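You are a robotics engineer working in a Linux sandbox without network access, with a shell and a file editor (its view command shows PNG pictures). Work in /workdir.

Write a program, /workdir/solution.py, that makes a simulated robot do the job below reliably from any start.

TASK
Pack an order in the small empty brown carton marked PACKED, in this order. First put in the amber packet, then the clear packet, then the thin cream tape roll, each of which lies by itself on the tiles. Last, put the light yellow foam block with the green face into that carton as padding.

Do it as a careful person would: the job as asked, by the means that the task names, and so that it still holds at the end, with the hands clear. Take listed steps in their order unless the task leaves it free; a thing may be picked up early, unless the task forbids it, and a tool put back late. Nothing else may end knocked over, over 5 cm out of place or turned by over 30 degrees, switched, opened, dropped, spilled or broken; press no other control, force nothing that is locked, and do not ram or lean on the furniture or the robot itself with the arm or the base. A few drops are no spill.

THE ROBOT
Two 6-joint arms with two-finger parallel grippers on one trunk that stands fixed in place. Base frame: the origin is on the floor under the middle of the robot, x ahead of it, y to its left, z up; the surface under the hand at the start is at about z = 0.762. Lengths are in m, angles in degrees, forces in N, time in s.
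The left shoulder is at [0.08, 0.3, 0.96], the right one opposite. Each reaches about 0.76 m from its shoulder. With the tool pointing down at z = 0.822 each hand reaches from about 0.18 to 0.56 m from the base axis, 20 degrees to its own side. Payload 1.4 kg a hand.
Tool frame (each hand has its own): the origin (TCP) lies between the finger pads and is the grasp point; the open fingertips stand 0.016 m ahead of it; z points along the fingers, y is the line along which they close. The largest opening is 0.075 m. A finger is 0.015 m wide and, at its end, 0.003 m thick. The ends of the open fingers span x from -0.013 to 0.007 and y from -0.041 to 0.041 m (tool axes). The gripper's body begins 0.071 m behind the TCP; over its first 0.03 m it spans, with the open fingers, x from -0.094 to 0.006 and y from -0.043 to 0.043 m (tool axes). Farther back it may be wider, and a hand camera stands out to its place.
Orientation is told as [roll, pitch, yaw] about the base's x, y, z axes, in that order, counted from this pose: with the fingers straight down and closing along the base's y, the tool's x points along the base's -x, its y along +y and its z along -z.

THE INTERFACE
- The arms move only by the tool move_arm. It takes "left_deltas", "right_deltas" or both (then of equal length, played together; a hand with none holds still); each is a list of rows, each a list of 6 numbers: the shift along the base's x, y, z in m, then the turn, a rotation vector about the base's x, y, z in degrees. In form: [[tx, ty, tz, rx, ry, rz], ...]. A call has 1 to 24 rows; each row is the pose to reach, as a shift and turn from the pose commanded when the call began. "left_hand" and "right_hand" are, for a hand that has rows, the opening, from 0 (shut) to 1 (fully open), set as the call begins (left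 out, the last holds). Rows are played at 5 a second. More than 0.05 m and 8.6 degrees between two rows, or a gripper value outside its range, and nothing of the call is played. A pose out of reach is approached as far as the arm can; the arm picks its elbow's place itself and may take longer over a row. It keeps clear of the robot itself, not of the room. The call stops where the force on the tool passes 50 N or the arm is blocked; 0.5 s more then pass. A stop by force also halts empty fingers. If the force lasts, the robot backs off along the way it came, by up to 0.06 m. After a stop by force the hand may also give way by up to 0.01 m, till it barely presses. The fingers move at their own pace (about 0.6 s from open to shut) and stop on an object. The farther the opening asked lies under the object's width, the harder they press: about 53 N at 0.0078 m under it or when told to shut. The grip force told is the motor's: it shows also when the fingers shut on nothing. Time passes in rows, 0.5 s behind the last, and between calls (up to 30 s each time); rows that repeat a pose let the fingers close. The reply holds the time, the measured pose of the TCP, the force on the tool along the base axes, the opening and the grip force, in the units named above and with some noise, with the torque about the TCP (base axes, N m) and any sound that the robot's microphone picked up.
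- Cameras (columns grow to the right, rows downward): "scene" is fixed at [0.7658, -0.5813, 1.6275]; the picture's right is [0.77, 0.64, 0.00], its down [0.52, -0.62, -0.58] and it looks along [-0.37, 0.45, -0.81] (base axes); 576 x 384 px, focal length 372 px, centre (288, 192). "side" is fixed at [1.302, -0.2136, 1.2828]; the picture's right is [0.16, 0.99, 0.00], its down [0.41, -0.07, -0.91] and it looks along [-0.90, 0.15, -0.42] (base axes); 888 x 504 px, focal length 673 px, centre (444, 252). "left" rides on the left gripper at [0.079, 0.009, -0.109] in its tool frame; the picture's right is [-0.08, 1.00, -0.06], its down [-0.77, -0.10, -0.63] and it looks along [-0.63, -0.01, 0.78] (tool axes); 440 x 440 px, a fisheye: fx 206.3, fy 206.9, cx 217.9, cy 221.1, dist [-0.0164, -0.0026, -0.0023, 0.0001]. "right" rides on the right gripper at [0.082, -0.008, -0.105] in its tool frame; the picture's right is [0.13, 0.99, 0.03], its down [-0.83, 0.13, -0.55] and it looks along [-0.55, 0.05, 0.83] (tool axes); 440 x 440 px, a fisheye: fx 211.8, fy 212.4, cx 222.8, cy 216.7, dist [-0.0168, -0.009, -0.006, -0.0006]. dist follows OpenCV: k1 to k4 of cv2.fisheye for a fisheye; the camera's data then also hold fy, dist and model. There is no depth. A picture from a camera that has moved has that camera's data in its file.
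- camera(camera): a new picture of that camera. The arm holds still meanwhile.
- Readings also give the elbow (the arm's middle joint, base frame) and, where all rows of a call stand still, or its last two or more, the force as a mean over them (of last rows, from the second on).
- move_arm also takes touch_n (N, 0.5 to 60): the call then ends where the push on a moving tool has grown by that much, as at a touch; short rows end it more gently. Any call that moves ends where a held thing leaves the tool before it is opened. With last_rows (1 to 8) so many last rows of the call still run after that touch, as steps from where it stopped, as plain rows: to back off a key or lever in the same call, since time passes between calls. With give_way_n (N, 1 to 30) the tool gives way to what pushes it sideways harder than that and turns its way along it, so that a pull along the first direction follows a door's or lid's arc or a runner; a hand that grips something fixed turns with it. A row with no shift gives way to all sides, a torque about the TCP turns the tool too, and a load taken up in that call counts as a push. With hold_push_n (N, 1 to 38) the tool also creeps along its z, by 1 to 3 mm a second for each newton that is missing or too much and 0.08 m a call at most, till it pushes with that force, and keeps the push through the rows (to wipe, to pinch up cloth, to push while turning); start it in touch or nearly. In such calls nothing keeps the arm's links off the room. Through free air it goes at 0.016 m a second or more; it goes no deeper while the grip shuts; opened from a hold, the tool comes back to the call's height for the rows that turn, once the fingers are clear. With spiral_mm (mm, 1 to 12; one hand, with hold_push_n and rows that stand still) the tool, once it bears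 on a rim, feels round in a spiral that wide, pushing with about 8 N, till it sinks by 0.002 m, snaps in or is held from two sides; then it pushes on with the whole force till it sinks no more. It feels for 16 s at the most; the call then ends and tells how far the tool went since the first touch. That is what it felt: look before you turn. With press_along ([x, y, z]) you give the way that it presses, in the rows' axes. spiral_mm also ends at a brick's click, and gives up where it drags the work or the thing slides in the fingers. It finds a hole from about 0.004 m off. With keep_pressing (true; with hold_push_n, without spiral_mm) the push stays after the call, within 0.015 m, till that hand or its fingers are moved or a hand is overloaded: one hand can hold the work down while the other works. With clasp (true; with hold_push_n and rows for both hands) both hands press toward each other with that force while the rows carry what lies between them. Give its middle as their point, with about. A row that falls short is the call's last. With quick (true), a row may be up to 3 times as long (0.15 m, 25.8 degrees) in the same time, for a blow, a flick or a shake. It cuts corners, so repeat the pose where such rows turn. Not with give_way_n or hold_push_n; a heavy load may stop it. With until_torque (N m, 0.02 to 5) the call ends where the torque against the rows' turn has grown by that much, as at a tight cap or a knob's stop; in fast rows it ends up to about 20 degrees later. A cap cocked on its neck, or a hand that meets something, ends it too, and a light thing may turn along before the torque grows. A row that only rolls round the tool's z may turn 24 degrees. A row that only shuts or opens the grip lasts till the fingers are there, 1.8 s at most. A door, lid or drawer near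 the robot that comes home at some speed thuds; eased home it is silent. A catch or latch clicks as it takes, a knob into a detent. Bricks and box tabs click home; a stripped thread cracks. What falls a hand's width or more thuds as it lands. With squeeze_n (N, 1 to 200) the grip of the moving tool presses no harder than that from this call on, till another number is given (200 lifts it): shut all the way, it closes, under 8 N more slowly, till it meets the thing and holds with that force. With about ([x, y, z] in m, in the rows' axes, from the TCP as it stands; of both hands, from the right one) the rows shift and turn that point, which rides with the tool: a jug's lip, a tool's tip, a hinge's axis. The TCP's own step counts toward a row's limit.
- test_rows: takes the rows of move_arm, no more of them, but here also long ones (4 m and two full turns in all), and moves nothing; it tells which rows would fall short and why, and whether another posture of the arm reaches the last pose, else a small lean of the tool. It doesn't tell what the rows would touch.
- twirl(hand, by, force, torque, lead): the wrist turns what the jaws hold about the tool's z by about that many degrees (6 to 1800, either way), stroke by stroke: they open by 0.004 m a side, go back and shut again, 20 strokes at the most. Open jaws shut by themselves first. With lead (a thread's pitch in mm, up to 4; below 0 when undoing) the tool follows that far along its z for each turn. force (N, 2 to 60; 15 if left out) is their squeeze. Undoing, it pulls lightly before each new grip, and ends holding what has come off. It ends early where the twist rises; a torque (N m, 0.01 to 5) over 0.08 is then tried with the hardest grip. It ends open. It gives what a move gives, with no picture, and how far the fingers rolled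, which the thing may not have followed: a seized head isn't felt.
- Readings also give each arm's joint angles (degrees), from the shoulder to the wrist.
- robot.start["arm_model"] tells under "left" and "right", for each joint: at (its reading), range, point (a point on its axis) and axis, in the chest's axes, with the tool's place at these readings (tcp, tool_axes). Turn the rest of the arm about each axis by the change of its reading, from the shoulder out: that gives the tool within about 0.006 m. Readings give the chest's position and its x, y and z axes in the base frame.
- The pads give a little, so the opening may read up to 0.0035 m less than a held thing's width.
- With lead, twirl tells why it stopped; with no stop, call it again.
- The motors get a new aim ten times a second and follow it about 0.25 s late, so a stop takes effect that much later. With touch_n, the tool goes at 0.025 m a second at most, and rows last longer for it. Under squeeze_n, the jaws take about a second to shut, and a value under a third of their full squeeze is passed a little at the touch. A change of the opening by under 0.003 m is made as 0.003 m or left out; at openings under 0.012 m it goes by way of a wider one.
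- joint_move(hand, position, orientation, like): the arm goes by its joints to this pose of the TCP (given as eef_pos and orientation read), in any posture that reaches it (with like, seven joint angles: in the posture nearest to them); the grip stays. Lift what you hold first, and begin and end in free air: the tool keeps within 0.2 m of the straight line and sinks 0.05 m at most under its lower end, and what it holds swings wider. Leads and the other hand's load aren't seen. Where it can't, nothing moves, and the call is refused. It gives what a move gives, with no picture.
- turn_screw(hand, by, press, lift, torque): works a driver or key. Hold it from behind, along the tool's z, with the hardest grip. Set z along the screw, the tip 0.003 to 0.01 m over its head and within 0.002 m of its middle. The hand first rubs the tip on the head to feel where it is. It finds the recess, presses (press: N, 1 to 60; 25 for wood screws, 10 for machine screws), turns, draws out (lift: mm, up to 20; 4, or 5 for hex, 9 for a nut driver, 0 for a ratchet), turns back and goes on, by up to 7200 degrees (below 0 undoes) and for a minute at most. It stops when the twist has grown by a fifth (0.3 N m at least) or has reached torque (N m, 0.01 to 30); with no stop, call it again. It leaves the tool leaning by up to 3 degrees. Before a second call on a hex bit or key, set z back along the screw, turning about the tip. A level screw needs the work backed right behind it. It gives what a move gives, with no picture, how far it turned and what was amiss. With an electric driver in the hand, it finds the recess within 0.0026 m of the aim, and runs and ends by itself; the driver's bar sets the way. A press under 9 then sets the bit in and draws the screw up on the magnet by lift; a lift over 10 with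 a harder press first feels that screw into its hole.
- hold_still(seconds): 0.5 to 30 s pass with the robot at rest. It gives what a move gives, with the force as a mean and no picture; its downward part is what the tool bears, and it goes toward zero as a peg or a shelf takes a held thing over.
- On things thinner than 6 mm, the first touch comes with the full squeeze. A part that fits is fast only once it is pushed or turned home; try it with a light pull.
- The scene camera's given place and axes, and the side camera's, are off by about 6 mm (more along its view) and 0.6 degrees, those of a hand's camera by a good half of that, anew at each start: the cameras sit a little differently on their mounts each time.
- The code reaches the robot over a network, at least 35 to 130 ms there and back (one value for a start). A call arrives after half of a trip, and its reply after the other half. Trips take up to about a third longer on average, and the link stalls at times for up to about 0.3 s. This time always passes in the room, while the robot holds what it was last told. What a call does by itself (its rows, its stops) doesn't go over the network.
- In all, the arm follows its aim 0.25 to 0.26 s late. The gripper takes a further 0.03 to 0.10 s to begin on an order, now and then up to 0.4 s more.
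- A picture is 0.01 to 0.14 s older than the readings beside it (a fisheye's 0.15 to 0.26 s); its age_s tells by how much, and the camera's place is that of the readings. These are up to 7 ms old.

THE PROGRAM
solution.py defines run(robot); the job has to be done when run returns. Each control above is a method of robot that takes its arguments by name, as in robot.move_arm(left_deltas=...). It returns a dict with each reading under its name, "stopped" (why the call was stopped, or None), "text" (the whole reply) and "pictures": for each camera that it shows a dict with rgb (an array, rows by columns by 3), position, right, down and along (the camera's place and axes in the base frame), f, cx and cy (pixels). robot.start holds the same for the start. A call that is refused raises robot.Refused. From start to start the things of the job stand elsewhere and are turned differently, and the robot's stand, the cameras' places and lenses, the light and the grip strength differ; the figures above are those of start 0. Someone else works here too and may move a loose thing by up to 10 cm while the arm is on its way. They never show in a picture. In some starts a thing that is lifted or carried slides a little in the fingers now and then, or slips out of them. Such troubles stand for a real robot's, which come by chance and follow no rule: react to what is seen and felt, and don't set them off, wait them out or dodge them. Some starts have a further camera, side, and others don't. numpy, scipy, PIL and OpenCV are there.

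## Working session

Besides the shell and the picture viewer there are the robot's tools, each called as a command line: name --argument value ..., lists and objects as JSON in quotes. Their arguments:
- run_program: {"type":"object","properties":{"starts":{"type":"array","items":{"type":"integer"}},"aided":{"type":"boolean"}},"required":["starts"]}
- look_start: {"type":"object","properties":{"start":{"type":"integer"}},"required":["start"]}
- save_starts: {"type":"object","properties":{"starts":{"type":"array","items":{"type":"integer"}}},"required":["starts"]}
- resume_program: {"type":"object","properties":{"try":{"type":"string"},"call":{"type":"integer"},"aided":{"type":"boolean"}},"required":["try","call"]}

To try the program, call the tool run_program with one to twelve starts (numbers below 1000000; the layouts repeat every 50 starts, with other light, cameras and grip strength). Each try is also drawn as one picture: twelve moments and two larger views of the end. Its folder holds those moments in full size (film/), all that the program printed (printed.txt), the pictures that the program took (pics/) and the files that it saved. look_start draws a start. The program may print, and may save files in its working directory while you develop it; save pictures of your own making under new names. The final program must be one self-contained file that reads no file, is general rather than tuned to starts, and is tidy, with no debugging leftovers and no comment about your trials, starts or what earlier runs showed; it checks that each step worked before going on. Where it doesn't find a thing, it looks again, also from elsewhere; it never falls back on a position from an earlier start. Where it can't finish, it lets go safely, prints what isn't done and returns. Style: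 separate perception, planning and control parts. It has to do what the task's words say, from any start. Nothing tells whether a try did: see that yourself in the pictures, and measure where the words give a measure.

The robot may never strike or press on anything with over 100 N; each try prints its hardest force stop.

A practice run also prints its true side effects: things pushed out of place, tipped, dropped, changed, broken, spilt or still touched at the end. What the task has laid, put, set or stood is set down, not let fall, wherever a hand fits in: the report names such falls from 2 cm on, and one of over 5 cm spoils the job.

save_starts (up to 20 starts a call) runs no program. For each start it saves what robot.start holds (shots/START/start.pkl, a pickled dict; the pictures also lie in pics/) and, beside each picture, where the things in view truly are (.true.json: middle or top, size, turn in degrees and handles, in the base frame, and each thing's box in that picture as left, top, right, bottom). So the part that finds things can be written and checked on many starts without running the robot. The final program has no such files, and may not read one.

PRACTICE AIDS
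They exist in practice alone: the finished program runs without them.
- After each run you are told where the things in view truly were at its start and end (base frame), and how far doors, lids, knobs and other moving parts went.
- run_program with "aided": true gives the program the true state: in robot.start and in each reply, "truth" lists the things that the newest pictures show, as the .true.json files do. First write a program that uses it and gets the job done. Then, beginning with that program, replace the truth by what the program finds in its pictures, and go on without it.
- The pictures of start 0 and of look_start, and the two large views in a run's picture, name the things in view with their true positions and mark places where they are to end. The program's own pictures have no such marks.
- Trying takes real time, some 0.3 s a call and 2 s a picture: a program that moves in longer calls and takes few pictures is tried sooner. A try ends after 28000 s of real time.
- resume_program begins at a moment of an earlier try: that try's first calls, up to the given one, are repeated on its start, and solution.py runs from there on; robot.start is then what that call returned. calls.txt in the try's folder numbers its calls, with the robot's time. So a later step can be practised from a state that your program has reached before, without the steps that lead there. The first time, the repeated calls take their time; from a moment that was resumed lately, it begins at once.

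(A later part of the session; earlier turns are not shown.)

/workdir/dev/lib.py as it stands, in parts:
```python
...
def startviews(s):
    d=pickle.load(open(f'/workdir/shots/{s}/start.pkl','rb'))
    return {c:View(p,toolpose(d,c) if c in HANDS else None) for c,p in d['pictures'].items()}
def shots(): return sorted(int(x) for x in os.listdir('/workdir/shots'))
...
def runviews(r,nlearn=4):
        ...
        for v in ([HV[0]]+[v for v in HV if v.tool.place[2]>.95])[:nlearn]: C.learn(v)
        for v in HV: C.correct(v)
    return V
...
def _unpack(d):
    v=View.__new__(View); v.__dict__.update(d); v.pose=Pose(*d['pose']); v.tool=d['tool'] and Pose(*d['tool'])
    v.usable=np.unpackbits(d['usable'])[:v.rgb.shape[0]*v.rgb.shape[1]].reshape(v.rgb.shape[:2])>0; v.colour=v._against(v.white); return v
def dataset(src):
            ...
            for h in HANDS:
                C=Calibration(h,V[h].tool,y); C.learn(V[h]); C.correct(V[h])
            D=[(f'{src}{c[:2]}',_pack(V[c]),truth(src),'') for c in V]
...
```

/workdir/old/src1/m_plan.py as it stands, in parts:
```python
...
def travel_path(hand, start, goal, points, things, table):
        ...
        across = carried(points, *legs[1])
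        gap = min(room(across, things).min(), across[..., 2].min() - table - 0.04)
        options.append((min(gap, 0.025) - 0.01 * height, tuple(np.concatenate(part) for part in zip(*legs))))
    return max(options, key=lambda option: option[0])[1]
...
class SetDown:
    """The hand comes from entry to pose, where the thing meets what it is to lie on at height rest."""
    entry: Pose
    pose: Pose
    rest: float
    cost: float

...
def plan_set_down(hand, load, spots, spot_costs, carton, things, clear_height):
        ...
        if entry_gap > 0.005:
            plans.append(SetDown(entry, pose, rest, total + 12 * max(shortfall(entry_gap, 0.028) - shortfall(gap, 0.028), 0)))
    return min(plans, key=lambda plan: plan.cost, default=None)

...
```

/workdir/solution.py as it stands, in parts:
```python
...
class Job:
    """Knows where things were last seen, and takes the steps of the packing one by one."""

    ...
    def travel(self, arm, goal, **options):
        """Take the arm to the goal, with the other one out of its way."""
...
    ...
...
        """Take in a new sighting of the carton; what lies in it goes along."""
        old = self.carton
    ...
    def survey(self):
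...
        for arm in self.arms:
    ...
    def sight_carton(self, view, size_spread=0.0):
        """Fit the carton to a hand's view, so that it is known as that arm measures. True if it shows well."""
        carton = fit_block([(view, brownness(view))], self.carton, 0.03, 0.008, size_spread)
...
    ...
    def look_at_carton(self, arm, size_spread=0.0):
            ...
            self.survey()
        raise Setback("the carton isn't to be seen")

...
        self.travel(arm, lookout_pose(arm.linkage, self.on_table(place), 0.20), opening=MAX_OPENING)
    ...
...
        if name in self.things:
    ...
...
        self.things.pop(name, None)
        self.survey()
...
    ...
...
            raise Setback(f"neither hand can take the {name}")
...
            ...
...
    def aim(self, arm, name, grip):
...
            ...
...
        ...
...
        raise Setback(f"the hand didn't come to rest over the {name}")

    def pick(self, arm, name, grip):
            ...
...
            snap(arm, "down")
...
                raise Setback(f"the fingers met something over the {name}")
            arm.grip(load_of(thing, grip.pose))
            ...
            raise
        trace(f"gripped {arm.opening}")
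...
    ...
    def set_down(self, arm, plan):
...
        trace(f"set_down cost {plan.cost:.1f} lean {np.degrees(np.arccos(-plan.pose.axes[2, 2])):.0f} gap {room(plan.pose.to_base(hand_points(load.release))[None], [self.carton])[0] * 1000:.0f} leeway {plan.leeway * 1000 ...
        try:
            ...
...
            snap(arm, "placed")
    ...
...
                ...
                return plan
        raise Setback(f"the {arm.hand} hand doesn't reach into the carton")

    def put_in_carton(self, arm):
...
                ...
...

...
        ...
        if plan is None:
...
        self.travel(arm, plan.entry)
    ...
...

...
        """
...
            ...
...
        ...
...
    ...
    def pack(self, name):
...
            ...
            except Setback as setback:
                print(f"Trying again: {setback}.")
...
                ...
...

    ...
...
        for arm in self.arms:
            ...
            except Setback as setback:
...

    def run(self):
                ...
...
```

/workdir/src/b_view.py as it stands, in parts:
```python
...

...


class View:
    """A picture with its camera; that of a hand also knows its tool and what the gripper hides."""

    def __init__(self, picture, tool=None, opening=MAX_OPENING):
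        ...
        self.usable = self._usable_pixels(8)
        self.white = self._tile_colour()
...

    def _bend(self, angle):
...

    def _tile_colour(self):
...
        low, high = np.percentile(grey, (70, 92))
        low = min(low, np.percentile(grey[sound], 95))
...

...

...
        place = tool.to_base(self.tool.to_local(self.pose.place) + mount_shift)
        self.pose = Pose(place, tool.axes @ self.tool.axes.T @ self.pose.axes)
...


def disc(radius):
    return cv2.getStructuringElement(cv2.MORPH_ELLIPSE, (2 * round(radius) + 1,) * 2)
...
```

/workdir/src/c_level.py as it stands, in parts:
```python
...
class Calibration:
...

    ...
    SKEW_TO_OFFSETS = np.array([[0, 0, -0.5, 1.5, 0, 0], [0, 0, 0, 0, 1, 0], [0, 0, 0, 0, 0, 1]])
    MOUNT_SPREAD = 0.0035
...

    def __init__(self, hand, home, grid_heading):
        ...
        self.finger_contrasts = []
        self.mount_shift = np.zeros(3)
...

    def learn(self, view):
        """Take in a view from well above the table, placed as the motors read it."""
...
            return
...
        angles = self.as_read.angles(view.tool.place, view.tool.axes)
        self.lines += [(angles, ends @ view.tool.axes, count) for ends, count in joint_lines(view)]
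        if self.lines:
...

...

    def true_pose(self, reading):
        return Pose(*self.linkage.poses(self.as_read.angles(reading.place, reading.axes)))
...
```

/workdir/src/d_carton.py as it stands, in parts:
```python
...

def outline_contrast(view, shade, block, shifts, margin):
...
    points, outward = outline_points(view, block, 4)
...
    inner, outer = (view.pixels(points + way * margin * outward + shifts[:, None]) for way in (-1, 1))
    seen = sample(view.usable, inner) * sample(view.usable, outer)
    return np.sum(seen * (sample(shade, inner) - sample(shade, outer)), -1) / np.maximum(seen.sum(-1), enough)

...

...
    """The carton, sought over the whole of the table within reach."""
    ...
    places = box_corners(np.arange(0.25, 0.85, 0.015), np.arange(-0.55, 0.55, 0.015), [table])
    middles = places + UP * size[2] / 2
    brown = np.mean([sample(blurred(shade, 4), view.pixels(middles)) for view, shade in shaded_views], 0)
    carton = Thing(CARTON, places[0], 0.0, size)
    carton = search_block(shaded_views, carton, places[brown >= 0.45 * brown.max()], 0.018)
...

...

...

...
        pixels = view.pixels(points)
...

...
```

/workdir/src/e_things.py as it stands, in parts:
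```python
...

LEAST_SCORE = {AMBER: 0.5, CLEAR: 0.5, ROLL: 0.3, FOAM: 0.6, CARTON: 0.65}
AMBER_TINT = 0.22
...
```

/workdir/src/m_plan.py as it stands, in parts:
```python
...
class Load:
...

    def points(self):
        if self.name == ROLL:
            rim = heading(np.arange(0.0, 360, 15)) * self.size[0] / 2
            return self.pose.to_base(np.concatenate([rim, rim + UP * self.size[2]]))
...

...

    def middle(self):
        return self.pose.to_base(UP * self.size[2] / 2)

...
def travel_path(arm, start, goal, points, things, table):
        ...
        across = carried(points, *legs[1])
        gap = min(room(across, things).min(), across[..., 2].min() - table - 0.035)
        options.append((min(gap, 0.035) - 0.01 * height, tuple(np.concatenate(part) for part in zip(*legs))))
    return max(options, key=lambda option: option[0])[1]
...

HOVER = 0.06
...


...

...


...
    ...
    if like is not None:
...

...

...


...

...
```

```bash
cd /workdir && python3 - <<'EOF'
# ---- perception: per-camera white, carton floor ----
p='src/b_view.py'; s=open(p).read()
s=s.replace('''        self.colour = self._against_tiles()
''','''        self.white = self._tile_colour()
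        self.colour = self._against(self.white)
''')
a=s.index('    def _against_tiles'); b=s.index('def disc')
s=s[:a]+'''    def _tile_colour(self):
        """Logarithm of the colour of the tiles, which are most of what is bright in a picture."""
        rgb = self.rgb[self.usable]
        colour = np.log(rgb + np.float32(10))
        grey, sound = colour.mean(-1), rgb.max(-1) < CLIPPED
        low, high = np.percentile(grey, (70, 92))
        low = min(low, np.percentile(grey[sound], 95))
        return np.median(colour[sound & (grey >= low) & (grey <= max(high, low + 0.05))], axis=0)

    def _against(self, white):
        """Logarithms of the colours over this white; a clipped channel counts as the brightest."""
        colour = np.log(self.rgb + np.float32(10)) - white
        return np.where(self.rgb >= CLIPPED, colour.max(-1, keepdims=True), colour)

    def correct(self, tool, mount_shift, white):
        """Move a hand's camera with its tool to the tool's true pose, shift it on its mount, and set its white."""
        place = tool.to_base(self.tool.to_local(self.pose.place) + mount_shift)
        self.pose = Pose(place, tool.axes @ self.tool.axes.T @ self.pose.axes)
        self.tool, self.white = tool, white
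        self.usable, self.colour = self._usable_pixels(4), self._against(white)


'''+s[b:]
s=s.replace('''class View:
''','''CLIPPED = 249


class View:
''')
open(p,'w').write(s)

p='src/c_level.py'; s=open(p).read()
s=s.replace('''"""Finds the skew of a wrist from the tile joints, and its camera's seat from the fingertips."""''','''"""Finds a wrist's skew from the tile joints, its camera's seat from the fingertips, and that camera's white."""''')
s=s.replace('''        self.mount_shift = np.zeros(3)

''','''        self.mount_shift = np.zeros(3)
        self.whites = []

''')
s=s.replace('''        angles = self.as_read.angles(view.tool.place, view.tool.axes)
        self.lines +=''','''        self.whites.append(view.white)
        angles = self.as_read.angles(view.tool.place, view.tool.axes)
        self.lines +=''')
s=s.replace('''    def true_pose(self, reading):''','''    def correct(self, view):
        view.correct(self.true_pose(view.tool), self.mount_shift, np.median(self.whites, axis=0))

    def true_pose(self, reading):''')
s=s.replace('''        """Take in a view from well above the table, placed as the motors read it."""
''','''        """Take in a view from well above the table, placed as the motors read it."""
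        if len(self.whites) == self.ENOUGH_VIEWS:
            return
''').replace('''    MOUNT_SPREAD = 0.0035
''','''    MOUNT_SPREAD = 0.0035
    ENOUGH_VIEWS = 6
''')
open(p,'w').write(s)

p='src/d_carton.py'; s=open(p).read()
s=s.replace('''def outline_contrast(view, shade, block, shifts, margin):
    """For each shift of the block, how much of its outline has the shade inside and not outside."""
    points, outward = outline_points(view, block, 4)
''','''def outline_contrast(view, shade, block, shifts, margin):
    """For each shift of the block, how much of its outline in sight has the shade inside and not outside."""
    points, outward = outline_points(view, block, 4)
    enough = len(points) * (0.4 if block.name == CARTON and view.tool else 0.7)
''').replace('np.maximum(seen.sum(-1), 0.7 * len(points))','np.maximum(seen.sum(-1), enough)')
s=s.replace('''def find_carton(views, table):''','''def find_carton(views, table, size):''').replace('UP * CARTON_SIZE[2] / 2','UP * size[2] / 2').replace('places[0], 0.0, CARTON_SIZE)','places[0], 0.0, size)')
s=s.rstrip('\n')+'''


class Contents:
    """What a view shows in the carton, on a grid that rides with the carton."""

    CELL = 0.003

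    def __init__(self, view, carton):
        xs, ys = (np.arange(-side / 2, side / 2, self.CELL) for side in CARTON_SIZE[:2])
        points = carton.pose.to_base(box_corners(xs, ys, [0.02])).reshape(len(xs), len(ys), 3)
        pixels = view.pixels(points)
        self.seen = (sample(view.usable, pixels) > 0.9) & (carton.outside(view.on_level(pixels, carton.top)) < -0.012)
        red, green, blue = np.moveaxis(sample(blurred(view.colour, 1.2), pixels), -1, 0)
        self.shades = np.float32(np.stack([green, 1.5 * (red - blue)], -1))

    def added(self, before):
        """The area that looks like nothing that was at or near its spot before."""
        low, high = cv2.erode(before.shades, disc(1)), cv2.dilate(before.shades, disc(1))
        changed = (np.maximum(low - self.shades, self.shades - high).max(-1) > 0.1) & self.seen & before.seen
        return grown(shrunk(changed, 1), 1).sum() * self.CELL ** 2


'''
open(p,'w').write(s)

p='dev/lib.py'; s=open(p).read()
s=s.replace("v.colour=v._against_tiles()","v.colour=v._against(v.white)").replace("v.correct(C.true_pose(v.tool),C.mount_shift)","C.correct(v)").replace("V[h].correct(C.true_pose(V[h].tool),C.mount_shift)","C.correct(V[h])"); open(p,'w').write(s)

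# ---- planning ----
p='src/m_plan.py'; s=open(p).read()
s=s.replace('''    def middle(self):
''','''    def hull(self, margin):
        return self.pose.to_base(Thing(self.name, np.zeros(3), 0.0, self.size).hull(margin))

    def middle(self):
''').replace('''        return self.pose.to_base(edge_samples(Thing(self.name, np.zeros(3), 0.0, self.size).hull()))''','''        return edge_samples(self.hull(0.0))''')
s=s.replace('options.append((min(gap, 0.025) - 0.01 * height','options.append((min(gap, 0.035) - 0.01 * height').replace('across[..., 2].min() - table - 0.04)','across[..., 2].min() - table - 0.035)')
a=s.index('def plan_grips'); b=s.index('    places, yaw, cost, opening = grip_spots(thing)')
s=s[:a]+'''def unlikeness(places, axes, pose):
    """How far tool poses are from this one: one for every 4 cm or 40 degrees."""
    return level_distance(places, pose.place) / 0.04 + np.linalg.norm(turn_vector(axes @ pose.axes.T), axis=-1) / 40


def plan_grips(arm, thing, carton, neighbours, failed, like=None):
    """The grips that this arm can make on the thing, best first: unlike the failed ones, and near like."""
'''+s[b:]
s=s.replace('''    if like is not None:
        cost += np.linalg.norm(turn_vector(axes @ like.axes.T), axis=-1) / 40
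''','''    cost += sum(3 * shortfall(unlikeness(places, axes, pose), 1.5) for pose in failed)
    if like is not None:
        cost += unlikeness(places, axes, like)
''')
s=s.replace('''    """The hand comes from entry to pose, where the thing meets what it is to lie on at height rest."""
    entry: Pose
    pose: Pose
    rest: float
''','''    """The hand comes from entry to pose, where the thing should meet what it is to lie on at height rest.

    If it doesn't, the hand has room to sink farther by leeway.
    """
    entry: Pose
    pose: Pose
    rest: float
    leeway: float
''')
s=s.replace('''            plans.append(SetDown(entry, pose, rest, total + 12 * max(shortfall(entry_gap, 0.028) - shortfall(gap, 0.028), 0)))
''','''            depths = np.arange(0.002, 0.021, 0.002)
            roomy = room(pose.to_base(gripper) - depths[:, None, None] * UP, [carton]) > 0.018
            total += 12 * max(shortfall(entry_gap, 0.028) - shortfall(gap, 0.028), 0)
            plans.append(SetDown(entry, pose, rest, depths[roomy].max(initial=0.0), total))
''')
a=s.index('def plan_packing'); b=s.index('def plan_hand_over')
s=s[:a]+'''def plan_packing(arm, load, carton, packed, drop=0.0):
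    """The best way for this arm to set its load down in the carton, or to let it go that far above; or None."""
    along, across = (np.linspace(0.045 - side / 2, side / 2 - 0.045, count) for side, count in zip(carton.size, (13, 9)))
    spots = carton.pose.to_base(box_corners(along, across, [CARTON_WALL + drop]))
    return plan_set_down(arm, load, spots, np.zeros(len(spots)), carton, packed, carton.top + 0.035)


'''+s[b:]
a=s.index('HAND_OVER_COST = 7.0')
s=s[:a]+'''HAND_OVER_COST = 4.0


def cost_of(plan):
    return plan.cost if plan else np.inf


def hand_over_cost(arms, thing, carton, packed):
    """The cost of packing a held thing by way of the table, from where either arm can take it upright."""
    places, yaws, _, _ = grip_spots(thing)
    load = load_of(thing, Pose(places[0] + FINGERTIP * UP, tool_axes(yaws[0], 0.0, 0.0, 0.0)))
    nearest = min(arms, key=lambda arm: level_distance(arm.foot, carton.place))
    return HAND_OVER_COST + min(cost_of(plan_packing(nearest, load, carton, packed)), 20.0)


def plan_transfer(arm, thing, carton, neighbours, failed, packed, detour):
    """The grip that makes taking and packing the thing cheapest, with that whole cost; or None.

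    Packing costs the detour at most.
    """
    options, seats = [], []
    for grip in plan_grips(arm, thing, carton, neighbours, failed):
        if len(seats) == 6 or any(option.cost <= grip.cost for option in options):
            break
        load = load_of(thing, grip.pose)
        seat = (round(load.pose.axes[0, 2] * 8), np.sign(load.pose.place[1]))
        if seat not in seats:
            seats.append(seat)
            options.append(replace(grip, cost=grip.cost + min(cost_of(plan_packing(arm, load, carton, packed)), detour)))
    return min(options, key=cost_of, default=None)


'''
open(p,'w').write(s)

# ---- control ----
p='src/r_control.py'; s=open(p).read()
s=s.replace('''        self.load = None
        self.calibration =''','''        self.load = None
        self.command = self.reading
        self.calibration =''')
s=s.replace('''        view.correct(self.pose, self.calibration.mount_shift)
        return view
''','''        self.calibration.correct(view)
        return view.without([view.tool.to_base(self.load.hull(0.005))]) if self.load else view
''')
a=s.index('    def _play(')
s=s[:a]+'''    def _play(self, rows, opening=None, **options):
        """Play rows, keep track of the pose that they leave commanded, and feel whether the load is still held."""
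        if opening is not None:
            options[f"{self.hand}_hand"] = min(opening / MAX_OPENING, 1.0)
        stopped = self.rig.move(**{f"{self.hand}_deltas": np.array(rows).tolist()}, **options)
        played = Pose(self.command.place + rows[-1][:3], turn(rows[-1][3:]) @ self.command.axes)
        self.command = self.reading if stopped else played
        if self.load and self.opening < LEAST_WIDTH[self.load.name]:
            name, self.load = self.load.name, None
            raise Setback(f"the {name} slipped out of the fingers")
        return stopped

    def _shift(self, shift, rows):
        return self._play(np.linspace(0, np.append(shift, np.zeros(3)), rows + 1)[1:])

    def _rein_in(self):
        """In free air, the commanded pose can't be farther from the reading than friction lets the tool trail."""
        reading = self.reading
        shift = np.clip(self.command.place - reading.place, -MOST_TRAIL, MOST_TRAIL)
        twist = np.clip(turn_vector(self.command.axes @ reading.axes.T), -MOST_TWIST, MOST_TWIST)
        self.command = Pose(reading.place + shift, turn(twist) @ reading.axes)

    def follow(self, places, axes, **options):
        """Go along a path. Where something leaves the tool but the load is still held, go on from there."""
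        places, axes = self.calibration.readings(places, axes)
        stops = 0
        while len(places):
            rows, count = rows_through(self.command, places, axes)
            stopped = self._play(rows + rows[-1:], **options)
            self._rein_in()
            if stopped:
                stops += 1
                if stops > 5 or "left the tool" not in stopped:
                    raise Setback(f"the {self.hand} arm was stopped: {stopped}")
                count = min(np.linalg.norm(places[:count] - self.reading.place, axis=-1).argmin() + 1, count - 1)
            places, axes = places[count:], axes[count:]

    def go(self, goal, step=0.02, **options):
        self.follow(*straight_path(self.pose, goal, step), **options)

    def travel(self, goal, obstacles, table, **options):
        self.follow(*travel_path(self.linkage, self.pose, goal, self.points(), obstacles, table), **options)

    def lower(self, goal, leeway):
        """Sink step by step to the goal, and by the leeway below it, till something bears the hand.

        Friction also holds the hand up for a step or two, so the higher it stalls, the longer it has to.
        """
        stalled = 0.0
        for _ in range(20):
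            miss = goal.place - self.pose.place
            if miss[2] > leeway - 0.002:
                break
            step = np.clip(leeway - miss[2], 0.004, 0.007)
            stopped = self._shift(miss * (0.5, 0.5, 0) * (stalled == 0) - step * UP, rows=2)
            above = self.pose.place[2] - goal.place[2]
            sunk = -miss[2] - above
            stalled = stalled + step - sunk if sunk < 0.45 * step and not stopped else 0.0
            trace(f"   lower above {above * 1000:.1f} stalled {stalled * 1000:.1f} lag {(self.reading.place - self.command.place) * 1000} F {self.push:.1f}")
            if stalled > 0.010 + 0.5 * max(above, 0) or (stalled and self.push > TOUCH):
                break
        if stalled:
            self._shift(stalled * UP, rows=1)

    def grip(self, load):
        self._play(np.zeros((1, 6)), opening=0.0, squeeze_n=SQUEEZE[load.name])
        self._play(np.zeros((2, 6)))
        if self.opening < LEAST_WIDTH[load.name]:
            raise Setback(f"the fingers missed the {load.name}")
        self.load = load

    def let_go(self, opening):
        self.load = None
        self._play(np.zeros((1, 6)), opening=opening, squeeze_n=200)


'''
s=s.replace('''    def points(self):
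''','''    @property
    def push(self):
        return self.rig.readings[f"{self.hand}_ft_force"][2]

    def points(self):
''').replace('''FOAM: 0.008}
''','''FOAM: 0.008}
TOUCH = 7.0
MOST_TRAIL, MOST_TWIST = np.array([0.004, 0.004, 0.016]), 1.5
''')
open(p,'w').write(s)
EOF
cat > src/s_job.py <<'EOF'
# ======================================================================================
# The job
# ======================================================================================

TABLE_HEIGHT = 0.762
ATTEMPTS = 12
LEAST_ADDED_AREA = 3e-4
SWEEP = ((0.38, 0.3), (0.6, 0.3), (0.6, 0.1), (0.38, 0.1), (0.38, -0.1), (0.6, -0.1), (0.6, -0.35), (0.38, -0.35))


class Job:
    """Knows where things were last seen, and takes the steps of the packing one by one."""

    def __init__(self, robot):
        self.rig = Rig(robot)
        pictures = robot.start["pictures"]
        self.room_cameras = [camera for camera in ("scene", "side") if camera in pictures]
        grid_heading = tile_heading([View(pictures[camera]) for camera in self.room_cameras])
        self.arms = [Arm(self.rig, hand, grid_heading) for hand in HANDS]
        self.table = TABLE_HEIGHT
        self.carton = find_carton([self.room_view(pictures[camera]) for camera in self.room_cameras],
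                                  self.table, CARTON_SIZE)
        self.contents = None
        self.to_do = list(ORDER)
        self.things = {}
        self.packed = []
        self.ground = []
        self.failed_grips = []

    # ---- Moving ----

    def park(self, arm):
        rest = rest_pose(arm.linkage)
        if np.linalg.norm(arm.pose.place - rest.place) > 0.05:
            arm.travel(rest, [self.carton, BASE_PLATE], self.table)

    def other(self, arm):
        return self.arms[1 - self.arms.index(arm)]

    def nearest_arm(self, place):
        return min(self.arms, key=lambda arm: level_distance(place, arm.linkage.foot))

    def travel(self, arm, goal, **options):
        """Take the arm to the goal, with the other one out of its way."""
        self.park(self.other(arm))
        if unlikeness(goal.place, goal.axes, arm.pose) < 1.2 and abs(goal.place[2] - arm.pose.place[2]) < 0.04:
            arm.go(goal, **options)
        else:
            arm.travel(goal, [self.carton, BASE_PLATE], self.table, **options)

    # ---- Looking ----

    def room_view(self, picture):
        return View(picture).without([block for arm in self.arms for block in arm.blocks()])

    def on_table(self, place):
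        return np.append(place[:2], self.table)

    def neighbours(self, name):
        return [thing for thing in self.things.values() if thing.name != name]

    def note(self, sightings):
        for thing in sorted(sightings, key=lambda thing: thing.score):
            if thing.name in self.to_do:
                self.things[thing.name] = thing

    def note_carton(self, carton):
        """Take in a new sighting of the carton; what lies in it goes along."""
        old = self.carton
        self.carton = replace(carton, yaw=old.yaw + wrap(carton.yaw - old.yaw, 180))
        self.packed = [replace(thing, place=self.carton.pose.to_base(old.pose.to_local(thing.place)),
                               yaw=thing.yaw + self.carton.yaw - old.yaw) for thing in self.packed]

    def survey(self):
        """With both arms out of the way, see the carton, its contents and the things with the room's cameras."""
        for arm in self.arms:
            self.park(arm)
        views = [self.room_view(self.rig.picture(camera)) for camera in self.room_cameras]
        self.note_carton(find_carton(views, self.table, self.carton.size))
        self.contents = Contents(views[0], self.carton)
        for view in reversed(views):
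            self.note(find_things(view, self.on_table([0.5, 0.0]), 0.5, self.carton).values())
        trace("survey", self.carton, *self.things.values())

    def sight_carton(self, view, size_spread=0.0):
        """Fit the carton to a hand's view, so that it is known as that arm measures. True if it shows well."""
        carton = fit_block([(view, brownness(view))], self.carton, 0.03, 0.008, size_spread)
        trace("  carton fit", carton, np.array(carton.size) * 1000)
        if carton.score > LEAST_SCORE[CARTON]:
            self.note_carton(carton)
        return carton.score > LEAST_SCORE[CARTON]

    def look_at_carton(self, arm, size_spread=0.0):
        for height in (0.24, 0.28, 0.20):
            self.travel(arm, lookout_pose(arm.linkage, self.on_table(self.carton.place), height))
            if self.sight_carton(arm.look(learn=True), size_spread):
                return
            self.survey()
        raise Setback("the carton isn't to be seen")

    def look_for(self, name, arm, place):
        """Look at this place from well above it. True if the thing lies there or near by."""
        self.travel(arm, lookout_pose(arm.linkage, self.on_table(place), 0.20), opening=MAX_OPENING)
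        view = arm.look(learn=True)
        self.sight_carton(view)
        self.things.pop(name, None)
        self.note(find_things(view, self.on_table(place), 0.24, self.carton).values())
        trace("look_for", arm.hand, *self.things.values())
        return name in self.things

    def search(self, name):
        """Look for the thing all over the table. True if it lies there."""
        if name in self.things:
            place = self.things[name].place
            if self.look_for(name, self.nearest_arm(place), place):
                return True
        return any(self.look_for(name, self.nearest_arm(self.on_table(place)), place) for place in SWEEP)

    def has_arrived(self, name, contents_before, let_go_inside):
        """Whether the thing is in the carton: it shows there or was let go there, and it lies nowhere else."""
        self.things.pop(name, None)
        self.survey()
        trace(f"added {self.contents.added(contents_before) * 1e4:.1f}")
        if self.contents.added(contents_before) < LEAST_ADDED_AREA:
            return let_go_inside and not self.search(name)
        lookalike = self.things.get(name)
        return not (lookalike and self.look_for(name, self.nearest_arm(lookalike.place), lookalike.place))

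    # ---- Taking a thing ----

    def choose_grip(self, name, detour):
        """The arm and the grip that get the thing into the carton best."""
        grips = [plan_transfer(arm.linkage, self.things[name], self.carton, self.neighbours(name),
                               self.failed_grips, self.packed, detour) for arm in self.arms]
        trace("choose", [round(float(cost_of(grip)), 1) for grip in grips], f"detour {detour:.1f}")
        if not any(grips):
            del self.things[name]
            raise Setback(f"neither hand can take the {name}")
        return min(zip(self.arms, grips), key=lambda choice: cost_of(choice[1]))

    def adjust(self, arm, grip, before, tolerance):
        """The grip, fitted to the newest sighting of a thing that should still be where it was before."""
        thing = self.things.get(before.name)
        if thing is None or level_distance(thing.place, before.place) > tolerance:
            raise Setback(f"the {before.name} isn't where it was")
        grips = plan_grips(arm.linkage, thing, self.carton, self.neighbours(thing.name), self.failed_grips,
                           like=grip.pose.shifted(thing.place - before.place))
        if not grips:
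            self.failed_grips.append(grip.pose)
            raise Setback(f"the {thing.name} is out of the {arm.hand} hand's reach")
        return grips[0]

    def aim(self, arm, name, grip):
        """Come to hover over the thing, till the hand's camera shows it lying still under the fingers."""
        before = self.things[name]
        self.look_for(name, arm, before.place)
        grip = self.adjust(arm, grip, before, 0.06)
        self.travel(arm, grip.pose.shifted(HOVER * UP), opening=grip.opening)
        for looks in range(6):
            before = self.things.pop(name)
            self.note(find_things(arm.look(), self.on_table(before.place), 0.18, self.carton).values())
            grip = self.adjust(arm, grip, before, 0.035)
            trace("aim", self.things[name], f"miss {level_distance(grip.pose.place, arm.pose.place) * 1000:.1f} cost {grip.cost:.1f}")
            if unlikeness(grip.pose.place, grip.pose.axes, arm.pose) > (0.4 if looks else 0.1):
                self.travel(arm, grip.pose.shifted(HOVER * UP))
            elif looks and level_distance(self.things[name].place, before.place) < 0.008:
                return grip
        self.failed_grips.append(grip.pose)
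        raise Setback(f"the hand didn't come to rest over the {name}")

    def pick(self, arm, name, grip):
        grip = self.aim(arm, name, grip)
        thing = self.things[name]
        try:
            arm.go(grip.pose.shifted((min(thing.size[2], GRIP_DEPTH) + 0.008) * UP), 0.01)
            arm.lower(grip.pose, 0.025 if thing.size[2] < GRIP_DEPTH else 0.0)
            trace(f"touch aside {(arm.pose.place - grip.pose.place) @ grip.pose.axes * 1000}")
            snap(arm, "down")
            if arm.pose.place[2] - grip.pose.place[2] > 0.022:
                raise Setback(f"the fingers met something over the {name}")
            arm.grip(load_of(thing, grip.pose))
        except Setback:
            self.failed_grips.append(grip.pose)
            arm.let_go(grip.opening)
            raise
        trace(f"gripped {arm.opening}")
        self.ground.append(self.things.pop(name).hull())

    # ---- Setting it down ----

    def set_down(self, arm, plan):
        """From the plan's entry, lower the load till it rests, let go and come back. Gives the thing as it lies."""
        load = arm.load
        trace(f"set_down cost {plan.cost:.1f} lean {np.degrees(np.arccos(-plan.pose.axes[2, 2])):.0f} gap {room(plan.pose.to_base(hand_points(load.release))[None], [self.carton])[0] * 1000:.0f} leeway {plan.leeway * 1000:.0f}")
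        try:
            arm.follow(*straight_path(plan.entry, plan.pose.shifted(0.006 * UP), 0.012))
            arm.lower(plan.pose, plan.leeway)
            trace(f"placed {(arm.pose.place - plan.pose.place) * 1000} width {arm.opening}")
            snap(arm, "placed")
            thing = load.put_down(arm.pose, max(plan.rest + arm.pose.place[2] - plan.pose.place[2], self.table))
            arm.let_go(load.release)
            arm.go(plan.pose.shifted(0.010 * UP), 0.01)
        finally:
            arm.go(plan.entry, 0.012)
        snap(arm, "left")
        return thing

    def packing_plan(self, arm):
        """Only where the hand doesn't get down into the carton is the thing let go a little above its floor."""
        for drop in (0.0, 0.015, 0.03):
            plan = plan_packing(arm.linkage, arm.load, self.carton, self.packed, drop)
            if plan:
                return plan
        raise Setback(f"the {arm.hand} hand doesn't reach into the carton")

    def put_in_carton(self, arm):
        """Come over the carton till the hand's camera shows it where the plan has it, then go in."""
        plan = self.packing_plan(arm)
        for _ in range(4):
            self.travel(arm, plan.entry)
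            before = self.carton
            if not self.sight_carton(arm.look()):
                self.look_at_carton(arm)
            plan = self.packing_plan(arm)
            if level_distance(self.carton.hull(), before.hull()).max() < 0.02:
                self.travel(arm, plan.entry)
                return self.set_down(arm, plan)
        raise Setback("the carton doesn't stay where it is")

    def put_on_table(self, arm):
        """Lay the load on a free spot that both hands reach."""
        name = arm.load.name
        plan = plan_hand_over(arm.linkage, self.other(arm).linkage, arm.load, self.carton, self.neighbours(name),
                              np.concatenate(self.ground))
        if plan is None:
            raise Setback(f"there is no room to set the {name} down")
        self.travel(arm, plan.entry)
        self.things[name] = self.set_down(arm, plan)

    # ---- The whole ----

    def holder(self):
        return next((arm for arm in self.arms if arm.load), None)

    def advance(self, name, hand_overs):
        """Take the thing, unless it is held, and put it in the carton or where a hand can better take it from.

        Gives the thing as it was left in the carton, or None.
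        """
        if not self.holder() and name not in self.things:
            self.survey()
            if not self.search(name):
                raise Impasse(f"the {name} is nowhere to be seen")
        upright = Thing(name, np.zeros(3), 0.0, SIZE[name])
        detour = hand_over_cost([arm.linkage for arm in self.arms], upright, self.carton, self.packed) + 8 * hand_overs
        if not self.holder():
            arm, grip = self.choose_grip(name, detour)
            self.pick(arm, name, grip)
            arm.go(arm.pose.shifted(0.045 * UP), 0.01)
            snap(arm, "lifted")
        arm = self.holder()
        direct = cost_of(plan_packing(arm.linkage, arm.load, self.carton, self.packed))
        trace(f"direct {direct:.1f} detour {detour:.1f}")
        if direct <= detour or (hand_overs and arm is self.nearest_arm(self.carton.place)):
            return self.put_in_carton(arm)
        return self.put_on_table(arm)

    def pack(self, name):
        """Get the thing into the carton, going on from wherever a setback leaves it."""
        contents_before, hand_overs, self.failed_grips = self.contents, 0, []
        for _ in range(ATTEMPTS):
            left = None
            try:
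                left = self.advance(name, hand_overs)
                hand_overs += left is None
            except Setback as setback:
                print(f"Trying again: {setback}.")
            if not self.holder() and (left or name not in self.things):
                self.packed.append(left or Thing(name, self.carton.place, 0.0, SIZE[name]))
                if self.has_arrived(name, contents_before, left is not None):
                    return
                self.packed.pop()
        raise Impasse(f"the {name} couldn't be got into the carton")

    def prepare(self):
        self.survey()
        for arm in self.arms:
            arm.look(learn=True)
        self.look_at_carton(self.nearest_arm(self.carton.place), size_spread=0.015)
        self.table = (self.table + self.carton.place[2]) / 2
        self.ground = [thing.hull() for thing in (self.carton, *self.things.values())]

    def withdraw(self):
        """Lay down what is still held, and take both hands away."""
        for arm in self.arms:
            try:
                if arm.load:
                    self.put_on_table(arm)
                self.park(arm)
            except Setback as setback:
                print(f"The {arm.hand} hand isn't clear: {setback}.")

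    def run(self):
        try:
            self.prepare()
            while self.to_do:
                trace("=====", self.to_do[0])
                self.pack(self.to_do[0])
                print(f"The {self.to_do.pop(0)} is in the carton.")
        except (Setback, Impasse) as reason:
            print(f"Giving up: {reason}. Not packed: {', '.join(self.to_do)}.")
        self.withdraw()


def run(robot):
    Job(robot).run()
EOF
python3 - <<'EOF'
p='/workdir/src/r_control.py'; s=open(p).read()
s=s.replace('''    """A step didn't come out as planned."""
''','''    """A step didn't come out as planned."""


class Impasse(Exception):
    """There is no way on."""
''')
open(p,'w').write(s)
p='/workdir/src/m_plan.py'; s=open(p).read()
s=s.replace('HOVER = 0.06\n','HOVER = 0.06\nGRIP_DEPTH = 0.04\n').replace('max(thing.size[2] - 0.04, 0.0)','max(thing.size[2] - GRIP_DEPTH, 0.0)')
open(p,'w').write(s)
p='/workdir/src/e_things.py'; s=open(p).read()
s=s.replace('FOAM: 0.6}','FOAM: 0.6, CARTON: 0.65}')
open(p,'w').write(s)
EOF
printf '\n\n' > src/y_end.py; rm -rf dev/cache; dev/build.sh True; python3 -m pyflakes solution.py 2>&1 | head
```

```text
python3.13: No module named pyflakes
```

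```bash
cd /workdir && python3 - <<'EOF'
p='src/s_job.py'; s=open(p).read()
s=s.replace('''            if not self.holder() and (left or name not in self.things):
                self.packed.append(left or Thing(name, self.carton.place, 0.0, SIZE[name]))
                if self.has_arrived(name, contents_before, left is not None):
''','''            if name in self.lifted and name not in self.things and not self.holder():
                hand = min((arm.pose.place for arm in self.arms), key=self.carton.outside)
                self.packed.append(left or Thing(name, self.on_table(hand), 0.0, SIZE[name]))
                if self.has_arrived(name, contents_before, left or self.carton.outside(hand) < 0):
''').replace('''        self.packed = []
''','''        self.lifted = set()
        self.packed = []
''',1).replace('''        self.ground.append(self.things.pop(name).hull())
''','''        self.lifted.add(name)
        self.ground.append(self.things.pop(name).hull())
''').replace('''        self.things.pop(name, None)
        self.survey()
        trace(f"added''','''        self.survey()
        trace(f"added''').replace('''            if thing.name in self.to_do:
''','''            if thing.name in self.to_do and not any(arm.load and arm.load.name == thing.name for arm in self.arms):
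''')
open(p,'w').write(s)
EOF
dev/build.sh True; cat > dev/o.sh <<'EOF'
#!/bin/sh
# brief log
for d in "$@"; do echo "#### $d"; grep -v -e 'lower above' -e '\] snap' -e 'carton fit' -e '\] survey' -e 'look_for' -e '\] aim' -e 'is in the carton' -e '\] direct' $d/out.txt | cut -c1-200; done
EOF
chmod +x dev/o.sh
```

```text
(no output)
```

run_program --starts '[0,1,4,5,6,10]' --aided true

```text
start 0: the program ran to its end; ended at 310 s after 192 calls; force stops 0; side effects: none; picture: runs/008_start0/film.png
truly, at the start (base frame, m): amber tab packet middle [0.573, 0.142, 0.771], turned -108.0 degrees; dispatch carton middle [0.666, -0.176, 0.812], turned -15.0 degrees; clear tab packet middle [0.42, 0.12, 0.771], turned -78.0 degrees; spare tape roll middle [0.387, -0.063, 0.769], turned -75.0 degrees; sponge middle [0.394, -0.341, 0.779]; white counting dish middle [0.339, -0.451, 0.779], turned -46.0 degrees; kitchen scale middle [0.567, -0.475, 0.771], turned -58.0 degrees; kitchen scale tare button middle [0.525, -0.564, 0.78], slid to -0.0 (shut 0.0, open 0.002)
truly, at the end (base frame, m): amber tab packet middle [0.614, -0.161, 0.772]; dispatch carton middle [0.666, -0.188, 0.812], turned -14.0 degrees; clear tab packet middle [0.627, -0.187, 0.776]; spare tape roll middle [0.607, -0.203, 0.784], turned -71.0 degrees; sponge middle [0.616, -0.19, 0.811], turned -20.0 degrees; white counting dish middle [0.339, -0.451, 0.779], turned -46.0 degrees; kitchen scale tare button middle [0.525, -0.564, 0.78], slid to -0.0 (shut 0.0, open 0.002); kitchen scale middle [0.567, -0.475, 0.771], turned -58.0 degrees
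truly, parts that move: kitchen scale tare button slides from 0 (shut) to 2 (open) mm: -0 at the start, -0 to -0 on the way, -0 at the end; carton flap turns from 0 (shut) to 80 (open) degrees: -0.1 at the start, -0.1 to -0.1 on the way, -0.1 at the end; top right drawer slides from 0 (shut) to 380 (open) mm: 0 at the start, 0 to 0 on the way, 0 at the end
The amber packet is in the carton.
The clear packet is in the carton.
The tape roll is in the carton.
The foam block is in the carton.

start 1: the program ran to its end; ended at 278 s after 164 calls; force stops 0; side effects: none; picture: runs/008_start1/film.png
truly, at the start (base frame, m): amber tab packet middle [0.567, 0.228, 0.774], turned -109.0 degrees; dispatch carton middle [0.643, -0.028, 0.816], turned -21.0 degrees; clear tab packet middle [0.398, 0.19, 0.774], turned -97.0 degrees; spare tape roll middle [0.384, 0.007, 0.773], turned -79.0 degrees; sponge middle [0.405, -0.143, 0.782]; white counting dish middle [0.345, -0.436, 0.782], turned -107.0 degrees; kitchen scale middle [0.611, -0.466, 0.774], turned -37.0 degrees; kitchen scale tare button middle [0.597, -0.572, 0.784], slid to -0.0 (shut 0.0, open 0.002); carton flap middle [0.824, 0.237, 0.768], turned to -0.1 degrees (shut 0.0, open 80.0)
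truly, at the end (base frame, m): amber tab packet middle [0.564, -0.022, 0.774]; dispatch carton middle [0.64, -0.032, 0.816], turned -22.0 degrees; clear tab packet middle [0.562, -0.014, 0.783]; spare tape roll middle [0.578, -0.028, 0.786], turned -109.0 degrees; sponge middle [0.583, -0.008, 0.812], turned 167.0 degrees; white counting dish middle [0.345, -0.436, 0.782], turned -107.0 degrees; kitchen scale middle [0.611, -0.466, 0.774], turned -37.0 degrees
truly, parts that move: kitchen scale tare button slides from 0 (shut) to 2 (open) mm: -0 at the start, -0 to -0 on the way, -0 at the end; carton flap turns from 0 (shut) to 80 (open) degrees: -0.1 at the start, -0.1 to -0.1 on the way, -0.1 at the end; right goods cupboard door turns from 0 (shut) to 100 (open) degrees: 12.7 at the start, 12.7 to 12.7 on the way, 12.7 at the end
The amber packet is in the carton.
Trying again: the clear packet isn't where it was.
The clear packet is in the carton.
The tape roll is in the carton.
The foam block is in the carton.

start 4: the program ran to its end; ended at 275 s after 165 calls; force stops 0; side effects: none; picture: runs/008_start4/film.png
truly, at the start (base frame, m): amber tab packet middle [0.531, 0.191, 0.775], turned -100.0 degrees; dispatch carton middle [0.589, -0.065, 0.816], turned -119.0 degrees; clear tab packet middle [0.389, 0.157, 0.775], turned -95.0 degrees; spare tape roll middle [0.367, -0.001, 0.773], turned -75.0 degrees; sponge middle [0.368, -0.254, 0.783]; white counting dish middle [0.298, -0.467, 0.783], turned -105.0 degrees; kitchen scale tare button middle [0.526, -0.533, 0.784], slid to -0.0 (shut 0.0, open 0.002); kitchen scale middle [0.613, -0.495, 0.775], turned -99.0 degrees; carton flap middle [0.813, 0.192, 0.768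], turned to -0.1 degrees (shut 0.0, open 80.0)
truly, at the end (base frame, m): amber tab packet middle [0.606, -0.083, 0.776]; dispatch carton middle [0.585, -0.065, 0.816], turned -119.0 degrees; clear tab packet middle [0.588, -0.079, 0.779]; spare tape roll middle [0.554, -0.063, 0.785], turned -88.0 degrees; sponge middle [0.561, -0.126, 0.803], turned 64.0 degrees; white counting dish middle [0.298, -0.467, 0.783], turned -105.0 degrees; kitchen scale middle [0.613, -0.495, 0.775], turned -99.0 degrees
truly, parts that move: kitchen scale tare button slides from 0 (shut) to 2 (open) mm: -0 at the start, -0 to -0 on the way, -0 at the end; carton flap turns from 0 (shut) to 80 (open) degrees: -0.1 at the start, -0.1 to -0.1 on the way, -0.1 at the end; right goods cupboard door turns from 0 (shut) to 100 (open) degrees: 0 at the start, 0 to 0 on the way, 0 at the end
The amber packet is in the carton.
The clear packet is in the carton.
Trying again: the tape roll isn't where it was.
The tape roll is in the carton.
The foam block is in the carton.

start 5: the program ran to its end; ended at 358 s after 209 calls; force stops 0; side effects: none; picture: runs/008_start5/film.png
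truly, at the start (base frame, m): amber tab packet middle [0.527, 0.15, 0.776], turned -88.0 degrees; dispatch carton middle [0.608, -0.13, 0.818], turned -90.0 degrees; clear tab packet middle [0.388, 0.117, 0.776], turned -77.0 degrees; spare tape roll middle [0.366, -0.051, 0.775], turned -85.0 degrees; sponge middle [0.375, -0.315, 0.784]; white counting dish middle [0.316, -0.491, 0.784], turned -134.0 degrees; kitchen scale middle [0.632, -0.528, 0.777], turned -31.0 degrees; kitchen scale tare button middle [0.64, -0.625, 0.788], slid to -0.0 (shut 0.0, open 0.002); carton flap middle [0.807, 0.163, 0.77], turned to -0.1 degrees (shut 0.0, open 80.0)
truly, at the end (base frame, m): amber tab packet middle [0.567, -0.151, 0.776]; dispatch carton middle [0.608, -0.13, 0.818], turned -90.0 degrees; spare tape roll middle [0.589, -0.163, 0.786], turned -136.0 degrees; sponge middle [0.615, -0.116, 0.811], turned -93.0 degrees; white counting dish middle [0.316, -0.491, 0.784], turned -134.0 degrees; kitchen scale middle [0.632, -0.528, 0.777], turned -31.0 degrees
truly, parts that move: kitchen scale tare button slides from 0 (shut) to 2 (open) mm: -0 at the start, -0 to -0 on the way, -0 at the end; carton flap turns from 0 (shut) to 80 (open) degrees: -0.1 at the start, -0.1 to -0.1 on the way, -0.1 at the end; yellow magnet release bar slides from 0 (shut) to 32 (open) mm: -0 at the start, -0 to -0 on the way, -0 at the end; top right drawer slides from 0 (shut) to 380 (open) mm: 74.9 at the start, 74.9 to 74.9 on the way, 74.9 at the end
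Trying again: the amber packet isn't where it was.
The amber packet is in the carton.
The clear packet is in the carton.
The tape roll is in the carton.
The foam block is in the carton.

start 6: the program ran to its end; ended at 300 s after 193 calls; force stops 0; side effects: none; picture: runs/008_start6/film.png
truly, at the start (base frame, m): amber tab packet middle [0.52, 0.105, 0.765], turned -112.0 degrees; dispatch carton middle [0.629, -0.175, 0.806], turned 94.0 degrees; clear tab packet middle [0.378, 0.079, 0.765], turned -81.0 degrees; spare tape roll middle [0.351, -0.078, 0.763], turned -77.0 degrees; sponge middle [0.344, -0.279, 0.772]; white counting dish middle [0.293, -0.465, 0.772], turned -101.0 degrees; kitchen scale middle [0.526, -0.527, 0.765], turned -92.0 degrees; kitchen scale tare button middle [0.44, -0.579, 0.774], slid to -0.0 (shut 0.0, open 0.002)
truly, at the end (base frame, m): amber tab packet middle [0.599, -0.148, 0.765]; dispatch carton middle [0.631, -0.169, 0.806], turned 94.0 degrees; clear tab packet middle [0.607, -0.117, 0.769]; spare tape roll middle [0.609, -0.23, 0.767], turned -110.0 degrees; sponge middle [0.603, -0.127, 0.796]; white counting dish middle [0.293, -0.465, 0.772], turned -101.0 degrees; kitchen scale tare button middle [0.44, -0.579, 0.774], slid to -0.0 (shut 0.0, open 0.002); kitchen scale middle [0.526, -0.527, 0.765], turned -92.0 degrees
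truly, parts that move: kitchen scale tare button slides from 0 (shut) to 2 (open) mm: -0 at the start, -0 to -0 on the way, -0 at the end; carton flap turns from 0 (shut) to 80 (open) degrees: -0.1 at the start, -0.1 to -0.1 on the way, -0.1 at the end; right goods cupboard door turns from 0 (shut) to 100 (open) degrees: 0 at the start, 0 to 0 on the way, 0 at the end
The amber packet is in the carton.
The clear packet is in the carton.
The tape roll is in the carton.
The foam block is in the carton.

start 10: the program ran to its end; ended at 382 s after 221 calls; force stops 0; side effects: sponge is still touched; picture: runs/008_start10/film.png
truly, at the start (base frame, m): amber tab packet middle [0.537, 0.089, 0.764], turned -103.0 degrees; dispatch carton middle [0.57, -0.259, 0.806], turned -90.0 degrees; clear tab packet middle [0.363, 0.063, 0.764], turned -95.0 degrees; spare tape roll middle [0.342, -0.089, 0.763], turned -114.0 degrees; sponge middle [0.269, -0.257, 0.772]; white counting dish middle [0.343, -0.532, 0.771], turned -83.0 degrees; kitchen scale middle [0.589, -0.535, 0.765], turned -79.0 degrees; kitchen scale tare button middle [0.52, -0.607, 0.775], slid to -0.0 (shut 0.0, open 0.002)
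truly, at the end (base frame, m): amber tab packet middle [0.604, -0.256, 0.764]; dispatch carton middle [0.579, -0.254, 0.806], turned -89.0 degrees; clear tab packet middle [0.572, -0.256, 0.766]; spare tape roll middle [0.605, -0.231, 0.773], turned 164.0 degrees; sponge middle [0.312, -0.428, 0.981], turned -34.0 degrees; white counting dish middle [0.343, -0.532, 0.771], turned -83.0 degrees; kitchen scale middle [0.589, -0.535, 0.765], turned -79.0 degrees
truly, parts that move: kitchen scale tare button slides from 0 (shut) to 2 (open) mm: -0 at the start, -0 to -0 on the way, -0 at the end; carton flap turns from 0 (shut) to 80 (open) degrees: -0.1 at the start, -0.1 to -0.1 on the way, -0.1 at the end; right goods cupboard door turns from 0 (shut) to 100 (open) degrees: 9.1 at the start, 9.1 to 9.1 on the way, 9.1 at the end
Trying again: the fingers missed the amber packet.
Trying again: the amber packet isn't where it was.
The amber packet is in the carton.
The clear packet is in the carton.
The tape roll is in the carton.
The foam block is in the carton.
```

```bash
cd /workdir; dev/o.sh runs/008_start10; sed -n '/===== foam/,$p' runs/008_start10/out.txt | grep -e snap -e aim -e lower | cut -c1-160; grep -n -B22 'fingers missed' runs/008_start10/out.txt | cut -c1-200
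```

```text
#### runs/008_start10
[8 19] ===== amber packet
[8 19] choose [4.0, 12.1] detour 4.0
[24 45] touch aside [-0.1 -0.9  2.4]
[28 53] PRINT Trying again: the fingers missed the amber packet.
[28 53] choose [4.8, 19.5] detour 4.0
[30 61] PRINT Trying again: the amber packet isn't where it was.
[30 61] choose [9.3, inf] detour 4.0
[46 86] touch aside [-4.4  1.   4.4]
[49 92] gripped 0.0019
[52 98] set_down cost 0.6 lean 43 gap 81 leeway 20
[59 105] placed [ 6.7 -5.  -7.9] width 0.0019
[64 110] choose [12.4, 1.4] detour 12.0
[80 138] touch aside [0.3 0.7 0.1]
[83 144] gripped 0.0067
[88 153] set_down cost 0.0 lean 6 gap 29 leeway 16
[94 160] placed [ 6.2  3.3 -2.4] width 0.0067
[102 169] added 32.5
[102 169] ===== clear packet
[102 169] choose [4.8, 1.0] detour 4.8
[117 199] touch aside [ 0.6  0.8 -0.8]
[120 206] gripped 0.0044
[127 227] set_down cost 1.0 lean 0 gap 37 leeway 20
[134 235] placed [  1.6   0.5 -18.1] width 0.0048
[142 245] added 44.2
[142 245] ===== tape roll
[142 245] choose [4.9, 0.9] detour 4.9
[156 275] touch aside [-0.2 -0.1  1.7]
[159 279] gripped 0.0085
[164 289] set_down cost 1.0 lean 0 gap 33 leeway 20
[172 298] placed [ 3.   0.5 -9. ] width 0.0085
[180 307] added 42.1
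[180 307] ===== foam block
[180 307] choose [7.0, 1.2] detour 5.1
[195 334] touch aside [-0.5 -0.5 -3.3]
[198 337] gripped 0.0614
[204 349] set_down cost 0.8 lean 0 gap 31 leeway 20
[210 356] placed [ 4.   1.2 -0.5] width 0.0525
[218 365] added 26.5
[221 382] cpu 83
[184 323] aim <foam  0.268 -0.256 0.753 y53 s1.00 err -1 1 y1> miss 4.2 cost 0.0
[186 325] aim <foam  0.268 -0.256 0.753 y53 s1.00 err -1 1 y1> miss 1.7 cost 0.0
[188 328]    lower above 34.9 stalled 0.0 lag [2.2 1.  1.8] F 2.6
[189 329]    lower above 28.4 stalled 0.0 lag [1.7 1.1 2.3] F 1.6
[190 330]    lower above 21.7 stalled 0.0 lag [2.8 1.1 2.6] F 1.9
[191 331]    lower above 14.0 stalled 0.0 lag [2.8 1.1 1.9] F 1.7
[192 332]    lower above 7.3 stalled 0.0 lag [3.7 1.5 2.2] F 1.2
[193 333]    lower above 3.3 stalled 0.0 lag [3.8 1.5 5.1] F 5.4
[194 334]    lower above 3.0 stalled 6.7 lag [ 3.9  2.  11.8] F 14.9
[195 334] snap down
[199 339] snap lifted
[206 352]    lower above 6.9 stalled 0.0 lag [3.2 1.  7.8] F 1.7
[207 353]    lower above 1.6 stalled 0.0 lag [4.9 0.8 9.5] F 3.1
[208 354]    lower above -0.7 stalled 4.6 lag [ 6.6  1.1 14.1] F 4.0
[209 355]    lower above -1.0 stalled 11.4 lag [ 8.   1.6 20.8] F 6.3
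[210 356] snap placed
[214 361] snap left
1-[4 7] survey <carto 0.577 -0.244 0.759 y88 s0.69 err 7 15 y-2> <amber 0.547 0.105 0.762 y79 s1.00 err 10 16 y2> <tape  0.352 -0.071 0.762 y0 s1.00 err 10 18 y0> <foam  0.277 -0.238 0.760 y44 s0.79 e
2-[8 19]   carton fit <carto 0.576 -0.259 0.754 y90 s0.99 err 6 -0 y-0> [269.8 209.2  99.9]
3-[8 19] ===== amber packet
4-[8 19] choose [4.0, 12.1] detour 4.0
5-[11 30]   carton fit <carto 0.580 -0.271 0.754 y90 s0.99 err 10 -12 y0> [269.8 209.2  99.9]
6-[11 30] look_for left <tape  0.347 -0.093 0.758 y0 s0.42 err 5 -4 y0> <foam  0.277 -0.238 0.760 y44 s0.79 err 8 19 y-8> <clear 0.377 0.061 0.758 y83 s0.72 err 14 -2 y-2> <amber 0.543 0.086 0.758 y76
7-[13 34] aim <amber 0.561 0.092 0.758 y79 s0.99 err 24 3 y2> miss 20.9 cost 0.2
8-[15 36] aim <amber 0.565 0.094 0.758 y80 s1.00 err 28 5 y3> miss 5.2 cost 0.3
9-[17 39]    lower above 24.8 stalled 0.0 lag [ 1.7 -2.9  7.2] F 1.3
10-[18 40]    lower above 17.6 stalled 0.0 lag [ 1.4 -3.3  7. ] F 1.9
11-[19 41]    lower above 7.3 stalled 0.0 lag [-1.1 -1.9  3.6] F 0.5
12-[20 42]    lower above 4.3 stalled 4.0 lag [ 0.4 -2.5  7.8] F 1.3
13-[21 42]    lower above -1.9 stalled 0.0 lag [ 0.2 -2.3  8.6] F 3.3
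14-[22 43]    lower above -2.8 stalled 6.0 lag [ 0.3 -3.  14.7] F 5.2
15-[23 44]    lower above -3.3 stalled 12.5 lag [ 0.5 -2.6 21.2] F 6.5
16-[24 45] touch aside [-0.1 -0.9  2.4]
17-[24 45] snap down
18:[28 53] PRINT Trying again: the fingers missed the amber packet.
```

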